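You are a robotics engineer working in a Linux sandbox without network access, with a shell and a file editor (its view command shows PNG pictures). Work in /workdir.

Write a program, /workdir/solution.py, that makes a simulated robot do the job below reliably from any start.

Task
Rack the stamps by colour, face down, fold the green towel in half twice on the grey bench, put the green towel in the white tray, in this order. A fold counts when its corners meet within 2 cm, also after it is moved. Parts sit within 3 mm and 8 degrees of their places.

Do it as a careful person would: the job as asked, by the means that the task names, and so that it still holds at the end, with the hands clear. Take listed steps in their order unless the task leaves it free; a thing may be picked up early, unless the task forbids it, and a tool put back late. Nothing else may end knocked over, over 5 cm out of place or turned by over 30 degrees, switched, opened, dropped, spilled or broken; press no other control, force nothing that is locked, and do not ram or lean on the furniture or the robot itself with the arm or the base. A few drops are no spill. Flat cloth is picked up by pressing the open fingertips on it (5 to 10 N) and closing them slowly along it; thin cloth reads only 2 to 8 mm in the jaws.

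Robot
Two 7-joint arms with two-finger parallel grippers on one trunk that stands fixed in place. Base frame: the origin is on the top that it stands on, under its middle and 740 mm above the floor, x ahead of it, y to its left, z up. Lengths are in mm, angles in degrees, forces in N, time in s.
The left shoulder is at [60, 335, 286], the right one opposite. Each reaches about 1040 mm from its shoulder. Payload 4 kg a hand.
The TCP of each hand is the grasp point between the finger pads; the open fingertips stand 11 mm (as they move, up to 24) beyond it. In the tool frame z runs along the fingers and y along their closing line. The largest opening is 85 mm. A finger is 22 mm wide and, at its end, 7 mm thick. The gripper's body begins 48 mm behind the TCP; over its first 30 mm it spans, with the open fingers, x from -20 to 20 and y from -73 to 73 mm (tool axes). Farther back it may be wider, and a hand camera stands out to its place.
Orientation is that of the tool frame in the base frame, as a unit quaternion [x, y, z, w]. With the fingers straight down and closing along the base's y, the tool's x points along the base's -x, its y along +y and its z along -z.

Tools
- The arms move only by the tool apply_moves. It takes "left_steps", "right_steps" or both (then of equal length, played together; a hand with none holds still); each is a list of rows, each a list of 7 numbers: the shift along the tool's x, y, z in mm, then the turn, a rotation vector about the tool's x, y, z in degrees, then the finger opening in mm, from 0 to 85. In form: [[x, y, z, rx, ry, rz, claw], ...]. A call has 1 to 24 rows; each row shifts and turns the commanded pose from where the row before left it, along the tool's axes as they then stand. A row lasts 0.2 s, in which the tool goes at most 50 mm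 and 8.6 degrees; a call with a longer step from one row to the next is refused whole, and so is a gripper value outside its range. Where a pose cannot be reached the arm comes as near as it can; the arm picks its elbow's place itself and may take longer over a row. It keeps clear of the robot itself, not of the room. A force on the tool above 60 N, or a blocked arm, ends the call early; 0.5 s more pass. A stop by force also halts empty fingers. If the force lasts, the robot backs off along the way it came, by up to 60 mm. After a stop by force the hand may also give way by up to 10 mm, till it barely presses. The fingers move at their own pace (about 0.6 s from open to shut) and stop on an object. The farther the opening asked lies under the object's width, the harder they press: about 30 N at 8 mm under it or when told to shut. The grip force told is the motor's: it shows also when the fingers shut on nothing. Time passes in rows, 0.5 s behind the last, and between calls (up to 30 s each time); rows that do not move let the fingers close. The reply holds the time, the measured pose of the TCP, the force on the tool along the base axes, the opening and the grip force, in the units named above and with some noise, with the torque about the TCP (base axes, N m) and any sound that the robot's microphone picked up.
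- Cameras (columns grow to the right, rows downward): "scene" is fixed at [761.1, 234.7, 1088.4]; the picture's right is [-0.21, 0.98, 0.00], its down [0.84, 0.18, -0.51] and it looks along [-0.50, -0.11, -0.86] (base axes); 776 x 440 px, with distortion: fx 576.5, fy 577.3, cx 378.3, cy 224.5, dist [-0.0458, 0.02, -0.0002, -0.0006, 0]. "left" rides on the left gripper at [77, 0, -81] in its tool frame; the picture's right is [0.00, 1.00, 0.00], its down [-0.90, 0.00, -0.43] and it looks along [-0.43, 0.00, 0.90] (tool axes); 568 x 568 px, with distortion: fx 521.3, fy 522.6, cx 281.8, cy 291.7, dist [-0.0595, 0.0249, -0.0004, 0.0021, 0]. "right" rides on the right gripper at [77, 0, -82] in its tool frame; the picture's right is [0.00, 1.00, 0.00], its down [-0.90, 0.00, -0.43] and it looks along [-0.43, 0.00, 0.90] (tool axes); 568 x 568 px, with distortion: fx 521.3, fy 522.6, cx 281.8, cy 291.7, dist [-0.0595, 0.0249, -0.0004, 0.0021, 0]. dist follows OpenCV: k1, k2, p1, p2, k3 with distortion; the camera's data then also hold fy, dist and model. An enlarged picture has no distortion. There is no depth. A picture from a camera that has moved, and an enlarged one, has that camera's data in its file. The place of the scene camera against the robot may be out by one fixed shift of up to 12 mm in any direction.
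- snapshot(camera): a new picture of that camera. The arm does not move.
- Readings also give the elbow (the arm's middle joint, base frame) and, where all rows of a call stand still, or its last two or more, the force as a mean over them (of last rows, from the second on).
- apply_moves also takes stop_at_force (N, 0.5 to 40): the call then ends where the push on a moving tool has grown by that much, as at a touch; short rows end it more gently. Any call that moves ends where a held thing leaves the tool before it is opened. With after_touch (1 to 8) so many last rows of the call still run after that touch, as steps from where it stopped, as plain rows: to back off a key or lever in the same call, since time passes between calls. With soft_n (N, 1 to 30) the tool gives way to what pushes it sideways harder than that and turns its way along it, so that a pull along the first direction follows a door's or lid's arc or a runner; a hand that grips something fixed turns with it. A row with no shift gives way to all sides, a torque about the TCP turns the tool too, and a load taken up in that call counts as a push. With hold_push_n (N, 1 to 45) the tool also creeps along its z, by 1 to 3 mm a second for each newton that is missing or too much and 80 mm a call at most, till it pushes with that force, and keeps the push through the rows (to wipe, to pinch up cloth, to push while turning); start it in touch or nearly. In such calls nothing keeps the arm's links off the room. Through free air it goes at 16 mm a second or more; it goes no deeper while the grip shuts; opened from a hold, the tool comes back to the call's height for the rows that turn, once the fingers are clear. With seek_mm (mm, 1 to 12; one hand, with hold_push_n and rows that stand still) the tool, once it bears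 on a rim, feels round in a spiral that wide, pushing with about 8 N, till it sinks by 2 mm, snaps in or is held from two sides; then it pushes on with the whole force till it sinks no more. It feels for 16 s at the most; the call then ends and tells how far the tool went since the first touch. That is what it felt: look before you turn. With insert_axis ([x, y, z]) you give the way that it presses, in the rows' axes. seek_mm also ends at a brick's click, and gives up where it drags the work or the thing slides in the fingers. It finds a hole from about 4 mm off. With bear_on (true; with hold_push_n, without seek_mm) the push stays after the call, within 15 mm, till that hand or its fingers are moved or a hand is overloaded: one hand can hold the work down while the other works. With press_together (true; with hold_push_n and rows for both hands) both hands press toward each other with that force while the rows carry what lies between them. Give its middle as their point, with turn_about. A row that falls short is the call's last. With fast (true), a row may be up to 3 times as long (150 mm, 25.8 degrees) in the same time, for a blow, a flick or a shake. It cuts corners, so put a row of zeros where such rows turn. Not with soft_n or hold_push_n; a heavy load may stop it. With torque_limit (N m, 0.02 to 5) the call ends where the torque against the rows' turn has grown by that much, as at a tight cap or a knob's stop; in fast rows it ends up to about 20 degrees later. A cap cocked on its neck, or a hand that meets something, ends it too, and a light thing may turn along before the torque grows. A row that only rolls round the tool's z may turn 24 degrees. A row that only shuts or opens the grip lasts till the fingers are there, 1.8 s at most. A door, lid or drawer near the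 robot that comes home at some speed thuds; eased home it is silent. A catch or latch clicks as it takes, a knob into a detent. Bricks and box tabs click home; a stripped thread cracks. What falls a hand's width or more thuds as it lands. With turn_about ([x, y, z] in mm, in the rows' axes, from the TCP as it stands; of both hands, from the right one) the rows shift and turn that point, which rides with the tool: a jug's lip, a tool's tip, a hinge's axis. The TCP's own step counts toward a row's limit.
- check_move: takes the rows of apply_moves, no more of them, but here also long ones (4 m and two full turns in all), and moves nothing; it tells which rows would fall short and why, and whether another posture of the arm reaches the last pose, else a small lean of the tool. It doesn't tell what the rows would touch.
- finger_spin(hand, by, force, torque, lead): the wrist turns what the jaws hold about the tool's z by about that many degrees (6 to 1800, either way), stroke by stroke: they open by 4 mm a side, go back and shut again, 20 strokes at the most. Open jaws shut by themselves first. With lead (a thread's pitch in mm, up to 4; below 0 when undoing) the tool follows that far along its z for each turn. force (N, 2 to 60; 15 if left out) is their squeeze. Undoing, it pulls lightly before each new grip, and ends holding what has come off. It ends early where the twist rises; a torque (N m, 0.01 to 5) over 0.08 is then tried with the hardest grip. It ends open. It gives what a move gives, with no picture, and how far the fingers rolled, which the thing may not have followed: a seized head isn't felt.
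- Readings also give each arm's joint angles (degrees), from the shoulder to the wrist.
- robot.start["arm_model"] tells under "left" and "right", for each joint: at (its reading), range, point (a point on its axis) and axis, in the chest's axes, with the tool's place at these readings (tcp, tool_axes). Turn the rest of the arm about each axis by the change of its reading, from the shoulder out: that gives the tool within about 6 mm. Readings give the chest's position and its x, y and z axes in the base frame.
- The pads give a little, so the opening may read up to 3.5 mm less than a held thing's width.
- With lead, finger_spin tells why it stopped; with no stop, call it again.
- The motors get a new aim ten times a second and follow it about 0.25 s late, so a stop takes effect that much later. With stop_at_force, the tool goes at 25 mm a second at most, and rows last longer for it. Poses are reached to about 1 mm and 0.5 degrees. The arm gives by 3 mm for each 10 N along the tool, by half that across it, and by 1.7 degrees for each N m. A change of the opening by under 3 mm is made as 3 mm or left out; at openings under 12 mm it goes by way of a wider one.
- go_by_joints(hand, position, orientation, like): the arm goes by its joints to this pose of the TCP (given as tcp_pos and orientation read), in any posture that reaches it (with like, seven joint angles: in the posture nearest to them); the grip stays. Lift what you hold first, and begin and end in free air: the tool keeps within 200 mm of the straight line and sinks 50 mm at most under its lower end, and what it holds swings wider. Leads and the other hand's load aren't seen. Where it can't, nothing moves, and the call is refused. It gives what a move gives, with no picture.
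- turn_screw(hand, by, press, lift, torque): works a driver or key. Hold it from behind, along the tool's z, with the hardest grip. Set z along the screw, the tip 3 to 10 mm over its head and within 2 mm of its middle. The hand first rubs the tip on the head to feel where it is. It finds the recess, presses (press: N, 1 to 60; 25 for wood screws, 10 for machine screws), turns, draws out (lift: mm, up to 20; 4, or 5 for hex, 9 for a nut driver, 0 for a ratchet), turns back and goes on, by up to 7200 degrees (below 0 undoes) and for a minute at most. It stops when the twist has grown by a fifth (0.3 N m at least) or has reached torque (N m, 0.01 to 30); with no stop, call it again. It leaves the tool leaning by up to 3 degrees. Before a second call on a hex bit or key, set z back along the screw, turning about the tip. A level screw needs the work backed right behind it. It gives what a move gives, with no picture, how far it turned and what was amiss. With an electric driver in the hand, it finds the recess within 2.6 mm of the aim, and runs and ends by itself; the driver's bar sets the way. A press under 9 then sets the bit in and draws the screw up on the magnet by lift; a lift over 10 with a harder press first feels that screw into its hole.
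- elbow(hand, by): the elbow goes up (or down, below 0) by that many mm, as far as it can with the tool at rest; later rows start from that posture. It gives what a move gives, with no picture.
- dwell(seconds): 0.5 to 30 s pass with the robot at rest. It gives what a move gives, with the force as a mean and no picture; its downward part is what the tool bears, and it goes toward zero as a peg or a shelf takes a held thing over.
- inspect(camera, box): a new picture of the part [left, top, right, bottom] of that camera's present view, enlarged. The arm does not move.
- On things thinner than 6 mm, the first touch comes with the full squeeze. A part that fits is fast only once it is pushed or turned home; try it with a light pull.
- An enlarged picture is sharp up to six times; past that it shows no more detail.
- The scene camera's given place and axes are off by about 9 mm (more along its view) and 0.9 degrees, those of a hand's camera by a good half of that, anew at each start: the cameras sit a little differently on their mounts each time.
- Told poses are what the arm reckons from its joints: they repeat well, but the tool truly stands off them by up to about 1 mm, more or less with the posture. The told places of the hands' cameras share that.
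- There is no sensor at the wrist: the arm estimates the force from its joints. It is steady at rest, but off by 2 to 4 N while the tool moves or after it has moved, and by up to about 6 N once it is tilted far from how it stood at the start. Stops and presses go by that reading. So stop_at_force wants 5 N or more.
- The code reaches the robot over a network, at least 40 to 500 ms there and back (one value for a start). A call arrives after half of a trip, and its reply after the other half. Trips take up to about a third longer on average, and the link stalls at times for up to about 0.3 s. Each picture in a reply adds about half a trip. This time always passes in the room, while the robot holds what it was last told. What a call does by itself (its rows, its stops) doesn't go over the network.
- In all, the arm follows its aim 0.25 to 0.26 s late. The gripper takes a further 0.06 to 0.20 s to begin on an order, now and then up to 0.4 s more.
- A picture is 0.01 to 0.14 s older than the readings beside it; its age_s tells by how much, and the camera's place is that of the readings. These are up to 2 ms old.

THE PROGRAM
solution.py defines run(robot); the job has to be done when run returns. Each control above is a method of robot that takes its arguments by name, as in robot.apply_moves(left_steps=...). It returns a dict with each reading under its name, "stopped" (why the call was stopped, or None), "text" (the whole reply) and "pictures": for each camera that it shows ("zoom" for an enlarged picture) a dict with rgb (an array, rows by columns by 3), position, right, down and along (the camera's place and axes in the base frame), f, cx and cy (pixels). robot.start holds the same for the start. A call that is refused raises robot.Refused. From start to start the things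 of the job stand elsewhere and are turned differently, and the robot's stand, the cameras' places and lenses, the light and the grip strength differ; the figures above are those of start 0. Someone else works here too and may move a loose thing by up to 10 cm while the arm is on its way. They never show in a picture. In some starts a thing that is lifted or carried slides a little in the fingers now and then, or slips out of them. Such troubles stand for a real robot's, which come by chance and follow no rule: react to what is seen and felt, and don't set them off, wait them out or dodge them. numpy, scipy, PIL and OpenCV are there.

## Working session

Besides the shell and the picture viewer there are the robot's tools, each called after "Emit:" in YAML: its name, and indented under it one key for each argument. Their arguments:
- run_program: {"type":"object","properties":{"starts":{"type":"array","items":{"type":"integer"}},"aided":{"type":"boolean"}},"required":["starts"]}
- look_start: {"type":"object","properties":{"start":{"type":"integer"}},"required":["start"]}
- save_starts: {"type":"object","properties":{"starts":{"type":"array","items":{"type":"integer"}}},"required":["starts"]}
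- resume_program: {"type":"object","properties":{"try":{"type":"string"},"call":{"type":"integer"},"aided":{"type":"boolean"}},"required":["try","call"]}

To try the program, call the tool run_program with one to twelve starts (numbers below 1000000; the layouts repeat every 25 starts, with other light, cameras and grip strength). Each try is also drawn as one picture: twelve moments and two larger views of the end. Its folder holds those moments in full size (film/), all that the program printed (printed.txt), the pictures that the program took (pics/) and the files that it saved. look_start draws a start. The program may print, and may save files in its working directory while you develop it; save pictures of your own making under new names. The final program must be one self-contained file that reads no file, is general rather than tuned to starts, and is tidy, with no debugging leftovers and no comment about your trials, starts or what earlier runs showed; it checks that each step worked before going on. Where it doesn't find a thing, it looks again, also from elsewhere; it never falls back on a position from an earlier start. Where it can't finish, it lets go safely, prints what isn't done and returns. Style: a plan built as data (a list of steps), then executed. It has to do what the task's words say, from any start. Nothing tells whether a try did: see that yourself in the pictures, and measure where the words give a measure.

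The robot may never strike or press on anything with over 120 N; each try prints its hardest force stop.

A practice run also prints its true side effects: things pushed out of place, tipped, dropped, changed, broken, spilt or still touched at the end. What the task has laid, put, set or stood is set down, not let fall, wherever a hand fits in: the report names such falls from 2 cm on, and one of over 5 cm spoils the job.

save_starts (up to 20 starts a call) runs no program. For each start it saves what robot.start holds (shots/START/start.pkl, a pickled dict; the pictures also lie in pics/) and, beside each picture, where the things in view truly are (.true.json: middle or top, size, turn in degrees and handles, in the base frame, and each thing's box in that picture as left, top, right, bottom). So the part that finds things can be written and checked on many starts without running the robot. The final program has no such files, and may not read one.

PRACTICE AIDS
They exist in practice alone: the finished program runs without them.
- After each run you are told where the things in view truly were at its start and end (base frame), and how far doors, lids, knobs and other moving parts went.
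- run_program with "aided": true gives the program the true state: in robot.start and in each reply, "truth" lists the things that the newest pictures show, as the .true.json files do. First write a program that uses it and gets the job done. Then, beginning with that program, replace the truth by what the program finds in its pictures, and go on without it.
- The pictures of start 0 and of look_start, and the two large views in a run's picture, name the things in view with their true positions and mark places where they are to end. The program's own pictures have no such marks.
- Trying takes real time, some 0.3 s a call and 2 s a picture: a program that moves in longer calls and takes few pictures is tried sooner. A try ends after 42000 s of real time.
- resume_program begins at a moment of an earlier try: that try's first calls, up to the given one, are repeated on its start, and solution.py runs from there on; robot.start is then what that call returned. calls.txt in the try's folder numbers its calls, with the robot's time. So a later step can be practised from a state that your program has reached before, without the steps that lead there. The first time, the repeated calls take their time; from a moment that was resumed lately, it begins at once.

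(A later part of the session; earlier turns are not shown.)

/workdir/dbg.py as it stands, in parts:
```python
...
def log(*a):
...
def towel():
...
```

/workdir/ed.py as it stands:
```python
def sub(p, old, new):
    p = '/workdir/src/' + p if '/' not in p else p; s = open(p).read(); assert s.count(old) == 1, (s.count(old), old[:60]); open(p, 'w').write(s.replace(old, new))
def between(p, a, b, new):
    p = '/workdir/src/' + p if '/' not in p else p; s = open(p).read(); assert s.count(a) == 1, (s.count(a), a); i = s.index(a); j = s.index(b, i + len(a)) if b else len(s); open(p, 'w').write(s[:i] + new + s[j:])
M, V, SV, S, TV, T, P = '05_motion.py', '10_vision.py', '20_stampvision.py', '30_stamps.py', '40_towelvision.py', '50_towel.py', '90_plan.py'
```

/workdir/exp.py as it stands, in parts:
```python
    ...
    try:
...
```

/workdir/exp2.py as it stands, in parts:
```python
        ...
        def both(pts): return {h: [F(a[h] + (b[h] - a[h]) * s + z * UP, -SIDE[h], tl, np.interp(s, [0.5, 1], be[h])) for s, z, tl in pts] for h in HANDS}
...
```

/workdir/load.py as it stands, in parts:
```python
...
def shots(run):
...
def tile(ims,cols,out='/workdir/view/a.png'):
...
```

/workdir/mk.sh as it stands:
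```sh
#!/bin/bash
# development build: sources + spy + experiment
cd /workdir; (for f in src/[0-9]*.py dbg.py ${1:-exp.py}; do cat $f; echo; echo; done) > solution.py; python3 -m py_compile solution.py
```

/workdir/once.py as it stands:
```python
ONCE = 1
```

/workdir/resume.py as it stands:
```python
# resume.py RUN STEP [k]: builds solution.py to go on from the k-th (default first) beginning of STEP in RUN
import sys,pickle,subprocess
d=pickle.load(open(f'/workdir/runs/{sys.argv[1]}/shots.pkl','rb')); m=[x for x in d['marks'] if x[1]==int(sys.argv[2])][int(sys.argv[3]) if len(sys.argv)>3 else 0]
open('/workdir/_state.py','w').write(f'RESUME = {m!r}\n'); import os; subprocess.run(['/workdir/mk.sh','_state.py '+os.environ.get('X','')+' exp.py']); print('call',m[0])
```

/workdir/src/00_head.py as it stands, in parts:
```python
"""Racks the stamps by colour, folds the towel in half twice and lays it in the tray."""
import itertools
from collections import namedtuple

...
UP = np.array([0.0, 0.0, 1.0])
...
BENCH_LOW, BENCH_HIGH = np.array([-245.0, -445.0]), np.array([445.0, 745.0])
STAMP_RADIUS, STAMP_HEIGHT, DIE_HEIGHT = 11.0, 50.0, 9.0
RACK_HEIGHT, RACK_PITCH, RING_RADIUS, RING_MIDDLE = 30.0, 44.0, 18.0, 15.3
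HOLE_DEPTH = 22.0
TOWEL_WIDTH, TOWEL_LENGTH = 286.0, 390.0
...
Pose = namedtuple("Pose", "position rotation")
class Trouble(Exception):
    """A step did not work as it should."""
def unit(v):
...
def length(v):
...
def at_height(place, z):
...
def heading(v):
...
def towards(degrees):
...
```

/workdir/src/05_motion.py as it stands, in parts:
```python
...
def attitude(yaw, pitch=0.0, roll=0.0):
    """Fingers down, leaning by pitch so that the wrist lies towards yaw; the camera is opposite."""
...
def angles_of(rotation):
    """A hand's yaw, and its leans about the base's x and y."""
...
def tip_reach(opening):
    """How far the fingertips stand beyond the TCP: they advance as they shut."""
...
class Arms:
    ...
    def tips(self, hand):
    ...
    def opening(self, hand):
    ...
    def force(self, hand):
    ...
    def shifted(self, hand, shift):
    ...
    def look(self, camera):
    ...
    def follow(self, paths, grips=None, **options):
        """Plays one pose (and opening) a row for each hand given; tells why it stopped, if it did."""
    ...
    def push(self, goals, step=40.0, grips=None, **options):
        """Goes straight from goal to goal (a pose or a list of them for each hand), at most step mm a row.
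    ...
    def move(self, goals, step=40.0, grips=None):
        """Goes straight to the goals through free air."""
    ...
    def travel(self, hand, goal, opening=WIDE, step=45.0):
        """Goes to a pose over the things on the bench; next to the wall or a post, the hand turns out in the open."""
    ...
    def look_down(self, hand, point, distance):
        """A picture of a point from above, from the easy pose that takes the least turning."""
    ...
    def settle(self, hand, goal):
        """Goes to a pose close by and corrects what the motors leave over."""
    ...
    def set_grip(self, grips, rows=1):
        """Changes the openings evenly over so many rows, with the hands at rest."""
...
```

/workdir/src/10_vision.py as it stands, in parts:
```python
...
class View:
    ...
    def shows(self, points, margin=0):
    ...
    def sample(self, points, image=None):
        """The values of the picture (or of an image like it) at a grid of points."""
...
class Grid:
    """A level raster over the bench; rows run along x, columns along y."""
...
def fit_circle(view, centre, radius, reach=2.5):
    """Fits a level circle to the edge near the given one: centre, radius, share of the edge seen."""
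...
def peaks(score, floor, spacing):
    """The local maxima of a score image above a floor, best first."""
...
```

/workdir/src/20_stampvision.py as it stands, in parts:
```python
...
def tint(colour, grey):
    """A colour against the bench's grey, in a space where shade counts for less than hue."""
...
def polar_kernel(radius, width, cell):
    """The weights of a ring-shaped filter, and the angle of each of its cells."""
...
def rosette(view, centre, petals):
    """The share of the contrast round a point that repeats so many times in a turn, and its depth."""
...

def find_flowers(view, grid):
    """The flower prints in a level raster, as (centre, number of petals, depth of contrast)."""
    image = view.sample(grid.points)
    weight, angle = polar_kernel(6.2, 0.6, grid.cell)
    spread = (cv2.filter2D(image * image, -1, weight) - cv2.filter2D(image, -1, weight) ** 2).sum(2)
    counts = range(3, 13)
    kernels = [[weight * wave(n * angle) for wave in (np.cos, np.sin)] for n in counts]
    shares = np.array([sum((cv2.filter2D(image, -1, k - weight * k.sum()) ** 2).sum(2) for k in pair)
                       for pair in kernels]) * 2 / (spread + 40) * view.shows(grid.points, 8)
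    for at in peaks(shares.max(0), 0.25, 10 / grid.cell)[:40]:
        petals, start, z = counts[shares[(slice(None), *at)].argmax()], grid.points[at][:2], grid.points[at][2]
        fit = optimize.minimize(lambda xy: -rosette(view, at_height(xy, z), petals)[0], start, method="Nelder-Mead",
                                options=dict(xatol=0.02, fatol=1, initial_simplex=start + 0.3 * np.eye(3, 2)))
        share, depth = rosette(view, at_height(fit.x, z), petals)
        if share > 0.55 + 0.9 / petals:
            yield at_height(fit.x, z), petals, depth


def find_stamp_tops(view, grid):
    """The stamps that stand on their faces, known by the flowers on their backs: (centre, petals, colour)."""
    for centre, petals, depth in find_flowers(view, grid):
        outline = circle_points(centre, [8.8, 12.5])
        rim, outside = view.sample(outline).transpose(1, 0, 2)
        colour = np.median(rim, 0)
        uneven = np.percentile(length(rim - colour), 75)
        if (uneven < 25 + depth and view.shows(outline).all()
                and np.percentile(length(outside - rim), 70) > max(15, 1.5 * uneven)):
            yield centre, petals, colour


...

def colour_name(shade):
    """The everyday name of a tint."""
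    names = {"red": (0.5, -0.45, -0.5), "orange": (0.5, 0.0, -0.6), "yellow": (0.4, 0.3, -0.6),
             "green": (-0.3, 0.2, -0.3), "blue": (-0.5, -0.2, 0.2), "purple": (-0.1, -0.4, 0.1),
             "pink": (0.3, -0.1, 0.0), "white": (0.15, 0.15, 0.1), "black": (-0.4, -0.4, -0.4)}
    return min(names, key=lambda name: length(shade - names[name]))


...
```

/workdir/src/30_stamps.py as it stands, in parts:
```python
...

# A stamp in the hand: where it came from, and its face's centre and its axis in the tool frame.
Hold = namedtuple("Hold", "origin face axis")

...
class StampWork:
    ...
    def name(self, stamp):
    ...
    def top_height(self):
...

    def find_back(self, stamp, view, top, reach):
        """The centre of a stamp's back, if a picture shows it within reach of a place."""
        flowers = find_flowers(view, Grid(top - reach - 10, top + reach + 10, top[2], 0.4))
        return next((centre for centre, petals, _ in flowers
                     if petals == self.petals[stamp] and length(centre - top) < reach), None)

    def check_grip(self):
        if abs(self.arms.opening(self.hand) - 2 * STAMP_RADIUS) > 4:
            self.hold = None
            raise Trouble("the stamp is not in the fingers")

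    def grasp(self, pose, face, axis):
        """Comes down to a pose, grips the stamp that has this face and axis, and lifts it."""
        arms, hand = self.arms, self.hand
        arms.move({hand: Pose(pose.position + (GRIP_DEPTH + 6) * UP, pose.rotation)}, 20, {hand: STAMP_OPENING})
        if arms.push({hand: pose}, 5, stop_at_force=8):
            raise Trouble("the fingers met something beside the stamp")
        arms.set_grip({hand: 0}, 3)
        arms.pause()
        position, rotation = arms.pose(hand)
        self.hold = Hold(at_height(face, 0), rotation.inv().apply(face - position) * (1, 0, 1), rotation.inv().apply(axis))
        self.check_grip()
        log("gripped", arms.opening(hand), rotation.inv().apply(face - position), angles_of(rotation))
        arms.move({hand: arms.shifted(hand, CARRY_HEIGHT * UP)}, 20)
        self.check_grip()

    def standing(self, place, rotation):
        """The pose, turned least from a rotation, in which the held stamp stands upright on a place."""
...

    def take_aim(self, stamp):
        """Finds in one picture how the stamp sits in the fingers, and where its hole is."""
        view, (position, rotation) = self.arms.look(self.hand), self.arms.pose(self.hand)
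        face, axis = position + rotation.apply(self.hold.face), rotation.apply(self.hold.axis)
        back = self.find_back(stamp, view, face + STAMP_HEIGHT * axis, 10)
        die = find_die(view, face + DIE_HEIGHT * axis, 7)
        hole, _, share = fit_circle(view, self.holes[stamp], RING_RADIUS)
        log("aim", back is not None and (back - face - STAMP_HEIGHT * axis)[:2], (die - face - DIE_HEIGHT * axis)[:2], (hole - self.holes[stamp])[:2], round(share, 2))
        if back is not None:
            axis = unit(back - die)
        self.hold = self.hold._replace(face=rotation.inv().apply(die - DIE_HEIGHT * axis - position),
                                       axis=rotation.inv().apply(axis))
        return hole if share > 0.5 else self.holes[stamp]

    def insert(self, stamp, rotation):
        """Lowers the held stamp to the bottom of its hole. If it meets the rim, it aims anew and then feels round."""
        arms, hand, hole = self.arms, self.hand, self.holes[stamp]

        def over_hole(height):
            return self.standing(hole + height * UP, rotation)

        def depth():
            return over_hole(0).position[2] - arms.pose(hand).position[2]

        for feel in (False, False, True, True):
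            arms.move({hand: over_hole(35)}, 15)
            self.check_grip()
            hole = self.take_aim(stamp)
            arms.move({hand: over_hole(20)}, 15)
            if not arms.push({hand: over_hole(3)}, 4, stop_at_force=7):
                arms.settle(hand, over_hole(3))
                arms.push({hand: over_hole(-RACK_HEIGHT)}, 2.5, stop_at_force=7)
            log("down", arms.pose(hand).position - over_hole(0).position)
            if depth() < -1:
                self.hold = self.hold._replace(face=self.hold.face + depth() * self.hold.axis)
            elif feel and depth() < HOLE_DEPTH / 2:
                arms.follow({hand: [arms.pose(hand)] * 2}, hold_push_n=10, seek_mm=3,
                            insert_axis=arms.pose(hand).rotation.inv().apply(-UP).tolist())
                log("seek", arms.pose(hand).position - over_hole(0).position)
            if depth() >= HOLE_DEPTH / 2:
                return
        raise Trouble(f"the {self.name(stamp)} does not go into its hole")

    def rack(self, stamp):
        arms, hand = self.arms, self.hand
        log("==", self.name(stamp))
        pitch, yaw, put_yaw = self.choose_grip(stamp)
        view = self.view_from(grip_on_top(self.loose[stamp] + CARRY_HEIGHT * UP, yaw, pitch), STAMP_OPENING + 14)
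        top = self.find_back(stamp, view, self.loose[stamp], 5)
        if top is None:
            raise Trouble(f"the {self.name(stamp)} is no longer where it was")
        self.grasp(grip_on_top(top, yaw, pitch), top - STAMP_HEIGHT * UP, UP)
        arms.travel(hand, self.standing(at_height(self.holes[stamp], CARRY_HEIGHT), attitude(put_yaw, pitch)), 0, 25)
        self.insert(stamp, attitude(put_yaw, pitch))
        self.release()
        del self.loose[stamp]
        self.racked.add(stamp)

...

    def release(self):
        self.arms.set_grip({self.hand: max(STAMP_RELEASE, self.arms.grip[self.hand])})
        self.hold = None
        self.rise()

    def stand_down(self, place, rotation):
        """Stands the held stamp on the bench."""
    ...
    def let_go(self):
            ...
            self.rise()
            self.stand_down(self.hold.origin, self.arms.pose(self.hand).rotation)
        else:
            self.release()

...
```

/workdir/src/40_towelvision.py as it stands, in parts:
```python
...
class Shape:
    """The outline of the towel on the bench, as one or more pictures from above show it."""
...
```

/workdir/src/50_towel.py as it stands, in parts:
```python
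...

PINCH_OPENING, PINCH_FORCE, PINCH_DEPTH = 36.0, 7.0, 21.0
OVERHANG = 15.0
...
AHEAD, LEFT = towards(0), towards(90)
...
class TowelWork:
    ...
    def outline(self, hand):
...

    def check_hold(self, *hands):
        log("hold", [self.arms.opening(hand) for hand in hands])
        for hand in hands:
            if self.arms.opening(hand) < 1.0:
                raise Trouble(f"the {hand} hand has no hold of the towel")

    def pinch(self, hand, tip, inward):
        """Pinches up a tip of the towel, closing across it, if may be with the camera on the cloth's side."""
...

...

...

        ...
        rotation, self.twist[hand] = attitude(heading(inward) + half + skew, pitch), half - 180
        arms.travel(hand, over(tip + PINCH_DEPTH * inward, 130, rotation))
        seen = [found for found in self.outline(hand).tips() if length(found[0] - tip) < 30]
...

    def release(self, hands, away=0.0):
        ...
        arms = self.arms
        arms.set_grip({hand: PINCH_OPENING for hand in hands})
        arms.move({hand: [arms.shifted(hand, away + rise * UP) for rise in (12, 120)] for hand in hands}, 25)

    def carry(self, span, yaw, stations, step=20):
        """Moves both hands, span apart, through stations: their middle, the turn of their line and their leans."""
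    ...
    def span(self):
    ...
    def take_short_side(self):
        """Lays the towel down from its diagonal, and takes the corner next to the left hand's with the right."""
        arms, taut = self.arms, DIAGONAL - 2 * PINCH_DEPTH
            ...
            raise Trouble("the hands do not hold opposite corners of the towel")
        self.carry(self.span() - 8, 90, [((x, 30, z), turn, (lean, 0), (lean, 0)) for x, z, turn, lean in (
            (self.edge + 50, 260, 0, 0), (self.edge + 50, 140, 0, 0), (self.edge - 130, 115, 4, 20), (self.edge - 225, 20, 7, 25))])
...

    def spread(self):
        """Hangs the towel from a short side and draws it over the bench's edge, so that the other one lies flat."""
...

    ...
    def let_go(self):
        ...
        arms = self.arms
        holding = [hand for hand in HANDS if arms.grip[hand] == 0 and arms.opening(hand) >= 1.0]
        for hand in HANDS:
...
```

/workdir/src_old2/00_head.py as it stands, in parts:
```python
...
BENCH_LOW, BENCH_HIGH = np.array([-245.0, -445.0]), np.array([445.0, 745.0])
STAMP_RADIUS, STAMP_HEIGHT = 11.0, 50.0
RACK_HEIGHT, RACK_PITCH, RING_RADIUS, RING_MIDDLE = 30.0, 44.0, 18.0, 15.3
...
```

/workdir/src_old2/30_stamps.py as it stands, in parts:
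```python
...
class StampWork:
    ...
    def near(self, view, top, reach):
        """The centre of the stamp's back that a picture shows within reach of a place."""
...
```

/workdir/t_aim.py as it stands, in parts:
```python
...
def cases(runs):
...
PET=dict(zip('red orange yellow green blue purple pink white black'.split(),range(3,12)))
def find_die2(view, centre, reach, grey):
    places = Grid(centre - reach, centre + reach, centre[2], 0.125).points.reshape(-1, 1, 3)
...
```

```bash
cd /workdir && python3 - <<'E'
exec(open('ed.py').read())
sub('00_head.py', 'STAMP_RADIUS, STAMP_HEIGHT, DIE_HEIGHT = 11.0, 50.0, 9.0', 'STAMP_RADIUS, STAMP_HEIGHT = 11.0, 50.0')
between(SV, 'def find_flowers', 'def find_stamp_tops', '''def petal_shares(view, grid, counts):
    """For each number of petals, how much each place of a level raster looks like the centre of such a flower."""
    image = view.sample(grid.points)
    weight, angle = polar_kernel(6.2, 0.6, grid.cell)
    spread = (cv2.filter2D(image * image, -1, weight) - cv2.filter2D(image, -1, weight) ** 2).sum(2)
    kernels = [[weight * wave(n * angle) for wave in (np.cos, np.sin)] for n in counts]
    return np.array([sum((cv2.filter2D(image, -1, k - weight * k.sum()) ** 2).sum(2) for k in pair)
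                     for pair in kernels]) * 2 / (spread + 40) * view.shows(grid.points, 8)


def fit_flower(view, start, petals):
    """The exact centre of a flower near a point."""
    fit = optimize.minimize(lambda shift: -rosette(view, start + at_height(shift, 0), petals)[0], (0, 0),
                            method="Nelder-Mead", options=dict(xatol=0.02, fatol=1, initial_simplex=0.3 * np.eye(3, 2)))
    return start + at_height(fit.x, 0)


def find_flowers(view, grid):
    """The flower prints in a level raster, as (centre, number of petals, depth of contrast)."""
    counts = range(3, 13)
    shares = petal_shares(view, grid, counts)
    for at in peaks(shares.max(0), 0.25, 10 / grid.cell)[:40]:
        petals = counts[shares[(slice(None), *at)].argmax()]
        centre = fit_flower(view, grid.points[at], petals)
        share, depth = rosette(view, centre, petals)
        if share > 0.55 + 0.9 / petals:
            yield centre, petals, depth


def find_shaded_flower(view, near, petals, reach):
    """The likeliest centre of a known flower that lies in the fingers' shade, within reach of a point."""
    grid = Grid(near - reach - 10, near + reach + 10, near[2], 0.3)
    shares = petal_shares(view, grid, [petals])[0] * (1 - (length(grid.points - near) / reach) ** 2)
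    return fit_flower(view, grid.points.reshape(-1, 3)[shares.argmax()], petals)


''')
between(SV, 'def find_die', 'def colour_name', '')
between(S, '    def find_back(', '    def check_grip', '')
between(S, '    def take_aim(', '    def rack(self', '''    def insert(self, stamp, rotation):
        """Lowers the held stamp into its hole, aiming by a picture of both. If it meets the rim, it aims anew."""
        arms, hand, hole = self.arms, self.hand, self.holes[stamp]
        aim = hole.copy()

        def over_hole(height):
            return self.standing(aim + height * UP, rotation)

        def depth():
            return over_hole(0).position[2] - arms.pose(hand).position[2]

        for feel in (False, False, True):
            arms.move({hand: over_hole(40)}, 15)
            view, pose = arms.look(hand), arms.pose(hand)
            self.check_grip()
            back = pose.position + pose.rotation.apply(self.hold.face + STAMP_HEIGHT * self.hold.axis)
            ring, _, share = fit_circle(view, hole, RING_RADIUS)
            aim = (ring if share > 0.5 else hole) + back - find_shaded_flower(view, back, self.petals[stamp], 10)
            log("aim", (aim - hole)[:2], (ring - hole)[:2], round(share, 2))
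            arms.move({hand: over_hole(20)}, 15)
            if not arms.push({hand: over_hole(3)}, 4, stop_at_force=7):
                arms.settle(hand, over_hole(3))
                arms.push({hand: over_hole(-RACK_HEIGHT)}, 2.5, stop_at_force=7)
            log("down", arms.pose(hand).position - over_hole(0).position)
            if depth() < -1:
                self.hold = self.hold._replace(face=self.hold.face + depth() * self.hold.axis)
            elif feel and depth() < HOLE_DEPTH / 2:
                arms.follow({hand: [arms.pose(hand)] * 2}, hold_push_n=10, seek_mm=3,
                            insert_axis=(-self.hold.axis).tolist())
                log("seek", arms.pose(hand).position - over_hole(0).position)
            if depth() >= HOLE_DEPTH / 2:
                return
        raise Trouble(f"the {self.name(stamp)} does not go into its hole")

''')
sub(S, '''        top = self.find_back(stamp, view, self.loose[stamp], 5)
''', '''        flowers = find_flowers(view, Grid(self.loose[stamp] - 15, self.loose[stamp] + 15, self.top_height(), 0.4))
        top = next((centre for centre, petals, _ in flowers if petals == self.petals[stamp]), None)
''')
sub(S, '''# A stamp in the hand: where it came from, and its face's centre and its axis in the tool frame.
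Hold = namedtuple("Hold", "origin face axis")''', '''# A stamp in the hand: where and how it was taken, and its face's centre and its axis in the tool frame.
Hold = namedtuple("Hold", "origin rotation face axis")''')
sub(S, '''Hold(at_height(face, 0), rotation.inv().apply(face - position) * (1, 0, 1), rotation.inv().apply(axis))''', '''Hold(at_height(face, 0), pose.rotation,
                         rotation.inv().apply(face - position), rotation.inv().apply(axis))''')
sub(S, "self.stand_down(self.hold.origin, self.arms.pose(self.hand).rotation)", "self.stand_down(self.hold.origin, self.hold.rotation)")
E
sed -i '/^def find_die2/,$d' t_aim.py; cat >> t_aim.py <<'E'
last=None
for r,nm,v,face,grey in cases(sys.argv[1:]):
    top=face+50*UP; f=unit((v.origin-top)*(1,1,0)); A=np.array([f,np.cross(UP,f)])
    a=find_shaded_flower(v,top,PET[nm],10); b=find_shaded_flower(v,top+5*f,PET[nm],10)
    if r!=last: print('\n',r,end=' '); last=r
    print(nm[:3],(A@(a-top)).round(1),'' if length(a-b)<0.3 else 'X',end=' ')
E
python3 t_aim.py 029_start117 029_start118 029_start120 029_start121
python3 - <<'E'
exec(open('load.py').read())
ims=[]
for run in ('029_start117','029_start118','029_start120'):
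    d,vs=shots(run)
    sel=[v for v in vs if v.tag==6]
    ims+=[Image.fromarray(v.rgb.astype('uint8')).resize((450,450)) for v in sel]
tile(ims,3)
E
```

```text
 117 pur [ 0.9 -0. ]  ora [1.1 0.3]  bla [0.9 0.5]  gre [0.7 0.6]  yel [ 0.5 -0. ]  red [0.1 0.3]  blu [-0.1  0.3]  whi [0.3 0.1]  pin [-0.5  0.3]  
 118 blu [-0.8  1.2]  ora [-0.1  0.9]  gre [0.  0.3]  bla [-0.9  0.5]  red [4.1 2.8]  whi [-1.6  1.1]  pur [-0.7  0.9]  pin [-0.7  1.3]  yel [-0.7  0.8]  
 120 blu [-0.5  0.5]  gre [ 0.3 -0.5]  ora [-0.8 -0.3]  pur [-0.5  0.2]  bla [ 0.1 -0.2]  yel [ 0.2 -0.2]  whi [0.3 0.3]  red [-0.3  0.5] X red [ 0.4 -0.1]  red [-0.3 -5.3]  pin [-1.6  0.2]  
 121 ora [-1.8  7.4] X blu [ 1.1 -0.4]  yel [ 1.  -0.3]  pin [ 1.  -0.6]  bla [ 0.9 -0.5]  whi [-1.  -0.6]  pur [-0.6 -0.8]  gre [-0.1 -0.3]  red [ 0.4 -0.7] X red [ 0.6 -0.8]  red [ 0.  -0.9]  red [ 0.4 -0.8] X red [-0.  -0.8]  red [ 0.1 -0.9] X red [-0.4 -0.3]  red [-0.9 -1.1] X 
```

View /workdir/view/a.png

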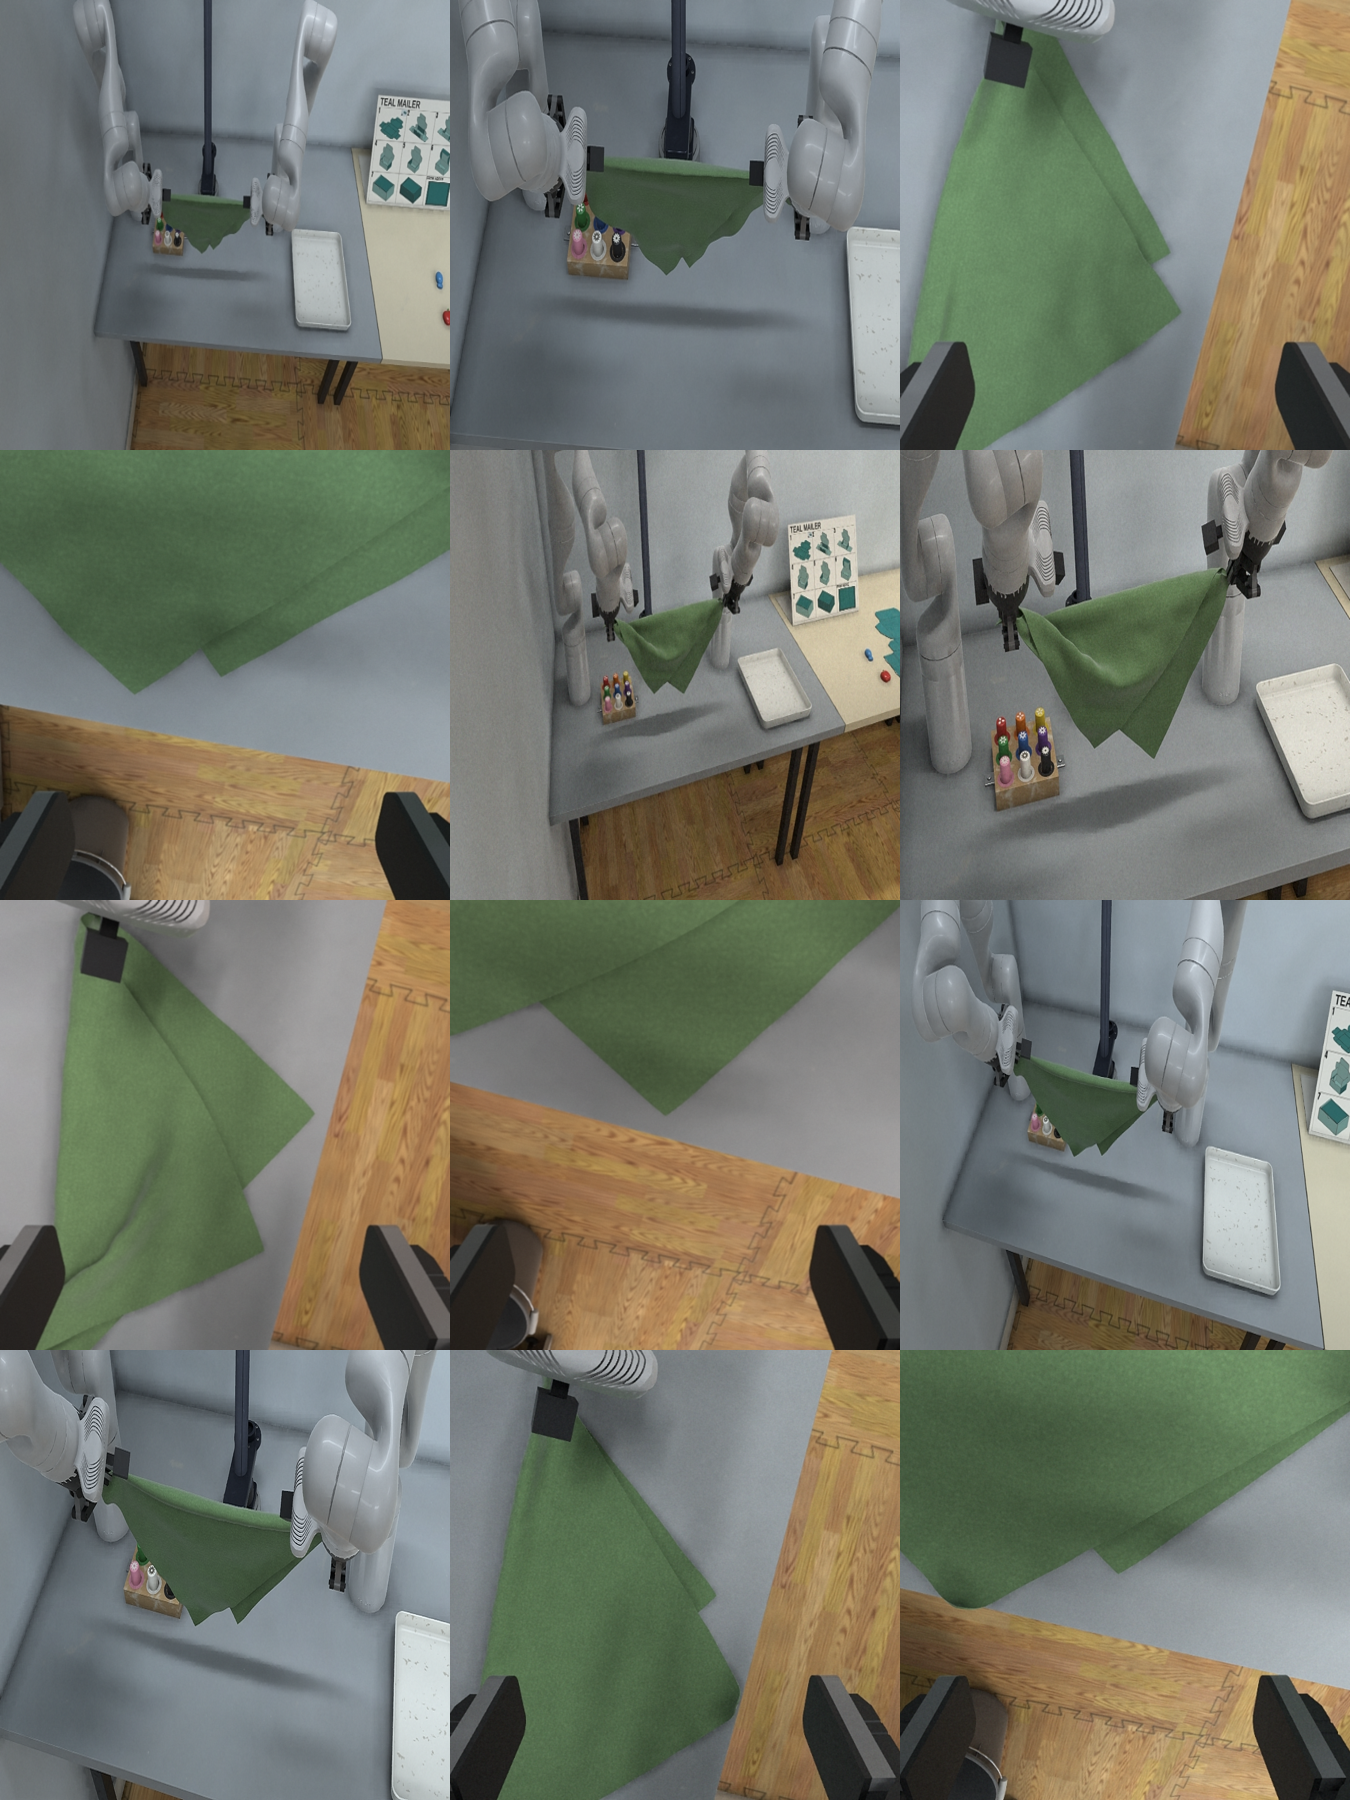

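```bash
cd /workdir
cat > x1.py <<'E'
def prepare(robot, arms, plan):
    arms.grip.update(left=0, right=36); hand = "right"
    def show(t): log(t, arms.tips(hand), arms.force(hand), arms.opening(hand), angles_of(arms.pose(hand).rotation), arms.reading["stopped"])
    show("before")
    ramp = np.r_[[PINCH_OPENING] * 4, np.linspace(PINCH_OPENING - 6, 12, 4), 0]
    arms.follow({hand: [arms.pose(hand)] * len(ramp)}, {hand: ramp}, hold_push_n=PINCH_FORCE); show("pinched")
    arms.look(hand); show("later")
    arms.move({hand: arms.shifted(hand, 30 * UP)}, 15); arms.look(hand); show("lifted")
    raise KeyboardInterrupt
E
X=x1.py python3 resume.py 029_start118 6
```

```text
call 305
```

Emit:
resume_program:
  try: "029_start118"
  call: 320
  aided: true

```text
start 118: the program ran to its end; ended at 610 s after 7 calls; force stops 0; side effects: clay towel is still touched; picture: runs/030_start118/film.png
truly, at the start (base frame, mm): red clay stamp middle [265.0, -38.0, 25.0], turned -86.0 degrees; orange clay stamp middle [240.0, -220.0, 25.0], turned 74.0 degrees; yellow clay stamp middle [371.0, -77.0, 25.0], turned -107.0 degrees; green clay stamp middle [179.0, -42.0, 25.0], turned -139.0 degrees; blue clay stamp middle [220.0, -168.0, 25.0], turned -106.0 degrees; purple clay stamp middle [335.0, -133.0, 25.0], turned 101.0 degrees; pink clay stamp middle [292.0, -298.0, 25.0], turned 121.0 degrees; white clay stamp middle [196.0, -345.0, 25.0], turned -14.0 degrees; black clay stamp middle [274.0, -137.0, 25.0], turned -11.0 degrees; green towel middle [160.0, 160.0, 19.0], its own corners [[250.0, 249.0, 1.0], [161.0, 201.0, 1.0], [11.0, 178.0, 1.0], [166.0, 1.0, 1.0]], 30% lying open; towel tray top [250.0, 510.0, 4.0], turned 90.0 degrees
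truly, at the end (base frame, mm): red clay stamp middle [97.0, -214.0, 33.0], turned -41.0 degrees; orange clay stamp middle [96.0, -171.0, 33.0], turned 89.0 degrees; yellow clay stamp middle [97.0, -126.0, 33.0], turned -107.0 degrees; green clay stamp middle [140.0, -213.0, 33.0], turned -35.0 degrees; blue clay stamp middle [141.0, -170.0, 33.0], turned -106.0 degrees; purple clay stamp middle [140.0, -126.0, 33.0], turned 101.0 degrees; pink clay stamp middle [184.0, -214.0, 33.0], turned 120.0 degrees; white clay stamp middle [184.0, -170.0, 33.0], turned -74.0 degrees; black clay stamp middle [185.0, -126.0, 33.0], turned -11.0 degrees; green towel middle [291.0, 38.0, 5.0], its own corners [[242.0, -205.0, 1.0], [430.0, -3.0, 2.0], [204.0, 253.0, 36.0], [436.0, 128.0, 1.0]], 54% lying open; towel tray top [250.0, 510.0, 4.0], turned 90.0 degrees; white tray middle [250.0, 510.0, 15.0], turned 90.0 degrees
```

```bash
cd /workdir && cut -c1-300 runs/030_start118/log.txt; python3 - <<'E'
exec(open('load.py').read())
d,vs=shots('030_start118'); tile([Image.fromarray(v.rgb.astype('uint8')).crop((80,150,480,500)) for v in vs],2)
E
```

```text
[306 600.5s 4] before [413.04 110.01   7.38] [-0.5  0.3  0.5] 36.0 [17.02  0.02 -0.11] None
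[307 604.5s 17] pinched [413.28 111.48   1.4 ] [-0.9  1.5  5.9] 0.0 [16.91  0.18 -0.44] None
[309 605.8s 24] later [413.28 111.48   1.4 ] [-1.   1.4  6. ] 0.0 [16.91  0.18 -0.44] None
[312 608.9s 36] lifted [413.56 110.75  26.7 ] [0.9 1.1 0.5] 0.0 [16.91 -0.13  0.1 ] None
```

View /workdir/view/a.png

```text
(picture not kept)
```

```bash
cd /workdir && cat > x1.py <<'E'
def prepare(robot, arms, plan):
    arms.grip.update(left=0, right=36); hand = "right"
    def test(tip, head, opening, depth, force, per_row, skew=0):
        rot = attitude(head + 180 + skew); spot = np.array([*tip, 0]) + depth * towards(head)
        over = lambda z: Pose(at_height(spot, z) - rot.apply(UP * tip_reach(opening)), rot)
        arms.move({hand: [arms.shifted(hand, 30 * UP), over(35), over(6)]}, 25, {hand: opening})
        ramp = np.r_[[opening] * 5, np.arange(opening - per_row, 11.9, -per_row), 0]
        arms.follow({hand: [arms.pose(hand)] * len(ramp)}, {hand: ramp}, hold_push_n=force); f = arms.force(hand)
        arms.move({hand: arms.shifted(hand, 25 * UP)}, 15); arms.look(hand); log(opening, depth, force, per_row, skew, f, "->", arms.opening(hand))
        ok = arms.opening(hand) > 1
        if ok: arms.move({hand: arms.shifted(hand, -15 * UP)}, 15); arms.set_grip({hand: 50})
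        return ok
    for tip, head, series in (((434, 117), -163, [(36, 21, 7, 3), (36, 21, 10, 3), (48, 27, 8, 3), (60, 34, 9, 3)]),
                              ((421, -18), 150, [(48, 27, 8, 6), (48, 27, 8, 3), (60, 34, 9, 3)])):
        for p in series:
            if test(tip, head, *p): break
    raise KeyboardInterrupt
E
X=x1.py python3 resume.py 029_start118 6
```

```text
call 305
```

Emit:
resume_program:
  try: "029_start118"
  call: 320
  aided: true

```text
start 118: the program ran to its end; ended at 640 s after 20 calls; force stops 0; side effects: clay towel is still touched; picture: runs/031_start118/film.png
truly, at the start (base frame, mm): red clay stamp middle [265.0, -38.0, 25.0], turned -86.0 degrees; orange clay stamp middle [240.0, -220.0, 25.0], turned 74.0 degrees; yellow clay stamp middle [371.0, -77.0, 25.0], turned -107.0 degrees; green clay stamp middle [179.0, -42.0, 25.0], turned -139.0 degrees; blue clay stamp middle [220.0, -168.0, 25.0], turned -106.0 degrees; purple clay stamp middle [335.0, -133.0, 25.0], turned 101.0 degrees; pink clay stamp middle [292.0, -298.0, 25.0], turned 121.0 degrees; white clay stamp middle [196.0, -345.0, 25.0], turned -14.0 degrees; black clay stamp middle [274.0, -137.0, 25.0], turned -11.0 degrees; green towel middle [160.0, 160.0, 19.0], its own corners [[250.0, 249.0, 1.0], [161.0, 201.0, 1.0], [11.0, 178.0, 1.0], [166.0, 1.0, 1.0]], 30% lying open; towel tray top [250.0, 510.0, 4.0], turned 90.0 degrees
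truly, at the end (base frame, mm): red clay stamp middle [97.0, -214.0, 33.0], turned -41.0 degrees; orange clay stamp middle [96.0, -171.0, 33.0], turned 89.0 degrees; yellow clay stamp middle [97.0, -126.0, 33.0], turned -107.0 degrees; green clay stamp middle [140.0, -213.0, 33.0], turned -35.0 degrees; blue clay stamp middle [141.0, -170.0, 33.0], turned -106.0 degrees; purple clay stamp middle [140.0, -126.0, 33.0], turned 101.0 degrees; pink clay stamp middle [184.0, -214.0, 33.0], turned 120.0 degrees; white clay stamp middle [184.0, -170.0, 33.0], turned -74.0 degrees; black clay stamp middle [185.0, -126.0, 33.0], turned -11.0 degrees; green towel middle [305.0, 46.0, 6.0], its own corners [[296.0, -199.0, 1.0], [431.0, 16.0, 1.0], [204.0, 253.0, 36.0], [440.0, 141.0, 3.0]], 52% lying open; grey bench top [100.0, 150.0, 0.0], turned 90.0 degrees; towel tray top [250.0, 510.0, 4.0], turned 90.0 degrees; white tray middle [250.0, 510.0, 15.0], turned 90.0 degrees
```

```bash
cd /workdir && cut -c1-300 runs/031_start118/log.txt; python3 - <<'E'
exec(open('load.py').read())
d,vs=shots('031_start118'); tile([Image.fromarray(v.rgb.astype('uint8')).crop((110,200,450,500)) for v in vs],4)
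E
```

```text
[311 609.2s 29] 36 21 7 3 0 [0.5 0.9 6.6] -> 0.0
[316 618.2s 53] 36 21 10 3 0 [-1.3  1.9 10.9] -> 1.9
[323 636.8s 111] 48 27 8 6 0 [-1.4  0.   8. ] -> 1.9
```

View /workdir/view/a.png

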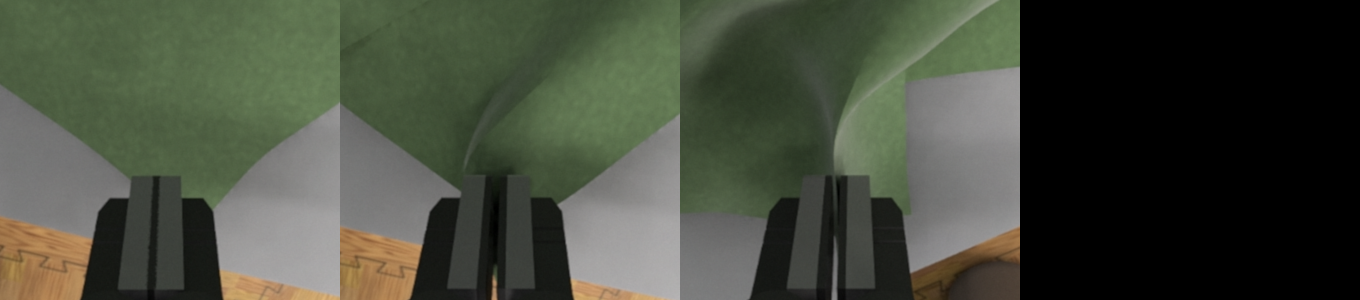

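```bash
cd /workdir
python3 - <<'E'
exec(open('ed.py').read())
sub('00_head.py', 'import itertools\n', 'import copy\nimport itertools\n')
sub(SV, '''    grid = Grid(near - reach - 10, near + reach + 10, near[2], 0.3)
''', '''    grid, view = Grid(near - reach - 10, near + reach + 10, near[2], 0.3), copy.copy(view)
    view.rgb = 150 * tint(view.rgb, 128).astype(np.float32)
''')
sub(T, "PINCH_OPENING, PINCH_FORCE, PINCH_DEPTH = 36.0, 7.0, 21.0", "PINCH_OPENING, PINCH_FORCE, PINCH_DEPTH = 46.0, 9.5, 26.0\nCLOTH_RELEASE = 36.0")
between(T, '''        arms.travel(hand, over(tip + PINCH_DEPTH * inward, 130''', '    def release', '''        for more in (0, 5, 10):
            arms.travel(hand, over(tip + PINCH_DEPTH * inward, 130, rotation))
            seen = [found for found in self.outline(hand).tips() if length(found[0] - tip) < 30]
            if not seen:
                raise Trouble("the towel's tip is no longer where it was")
            tip, _, inward = min(seen, key=lambda found: length(found[0] - tip) + found[1] / 4)
            log("pinch", hand, tip, heading(inward), half, skew, pitch, towel())
            spot, opening = tip + (PINCH_DEPTH + more) * inward, PINCH_OPENING + 2 * more
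            arms.move({hand: [over(spot, height, rotation) for height in (30, 6 + abs(pitch) / 5)]}, 25, {hand: opening})
            ramp = np.r_[[opening] * 5, np.arange(opening - 4, 12, -4), 0]
            arms.follow({hand: [arms.pose(hand)] * len(ramp)}, {hand: ramp},
                        hold_push_n=PINCH_FORCE + float(np.clip(arms.force(hand)[2], -3, 3)))
            arms.move({hand: arms.shifted(hand, 30 * UP)}, 15)
            if self.holds(hand):
                return
            arms.set_grip({hand: CLOTH_RELEASE})
        raise Trouble("the fingers raise no fold in the towel")

''')
sub(T, '''    def check_hold(self, *hands):
''', '''    def holds(self, hand):
        return self.arms.grip[hand] == 0 and self.arms.opening(hand) >= 1.0

    def check_hold(self, *hands):
''')
sub(T, "            if self.arms.opening(hand) < 1.0:", "            if not self.holds(hand):")
sub(T, "if arms.grip[hand] == 0 and arms.opening(hand) >= 1.0]", "if self.holds(hand)]")
sub(T, "arms.set_grip({hand: PINCH_OPENING for hand in hands})", "arms.set_grip({hand: CLOTH_RELEASE for hand in hands})")
between(T, '''        self.carry(self.span() - 8, 90, [((x, 30, z)''', '    def spread', '''        self.carry(self.span() - 8, 90, [((x, 70, z), turn, (lean, 0), (lean, 0)) for x, z, turn, lean in (
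            (self.edge + 50, 260, 0, 0), (self.edge + 50, 140, 0, 0), (self.edge - 130, 115, 2, 20), (self.edge - 225, 20, 4, 25))])
        self.release(["left"], 10 * AHEAD)
        held = arms.tips("right")
        self.place = at_height(held + (130, 220, 0), 0)
        shape = Shape([arms.look_down("left", self.place, 380)], arms.grey["left"])
        log("triangle", [(t[0][:2], round(t[1]), round(length(t[0] - held))) for t in shape.tips()], towel())

        def misfit(found):
            return abs(length(found[0] - held) - TOWEL_WIDTH + 15) + abs(found[1] - 100) / 2

        found = min(shape.tips(), key=misfit, default=None)
        if found is None or misfit(found) > 45:
            raise Trouble("no free corner of the towel is to be seen")
        self.pinch("left", found[0], found[2])

''')
sub(T, "takes the corner next to the left hand's with the right", "takes the corner next to the right hand's with the left")
E
python3 t_aim.py 029_start117 029_start118 029_start120 029_start121; X=once.py python3 resume.py 029_start118 6
```

```text
 117 pur [ 0.9 -0. ]  ora [1.2 0.3]  bla [1.  0.5]  gre [0.7 0.6]  yel [ 0.4 -0. ]  red [0.  0.4] X blu [-0.1  0.3]  whi [0.3 0.1]  pin [-0.5  0.2]  
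 118 blu [-0.8  1.1]  ora [-0.1  0.9]  gre [0.1 0.3]  bla [-0.9  0.5]  red [-0.7  1.2] X whi [-1.6  1.1]  pur [-0.7  0.8]  pin [-0.8  1.1]  yel [-0.8  0.7]  
 120 blu [-0.4  0.5]  gre [ 0.3 -0.5]  ora [-0.9 -0.3]  pur [-0.5  0.2]  bla [ 0.1 -0.2]  yel [ 0.1 -0.2]  whi [0.3 0.3]  red [-0.3  0.4] X red [ 0.3 -0. ]  red [-0.5  0. ] X pin [-1.6 -0. ]  
 121 ora [ 0.3 -0.6]  blu [ 1.1 -0.5]  yel [ 1.  -0.3]  pin [ 1.  -0.8]  bla [ 0.8 -0.5]  whi [-1.  -0.6]  pur [-0.6 -0.8]  gre [-0.1 -0.3]  red [ 0.3 -0.8]  red [ 0.4 -0.8]  red [-0.1 -0.9]  red [ 0.4 -0.9] X red [-0.2 -0.7]  red [ 0. -1.] X red [-0.5 -0.3]  red [-0.9 -1.2] X call 305
```

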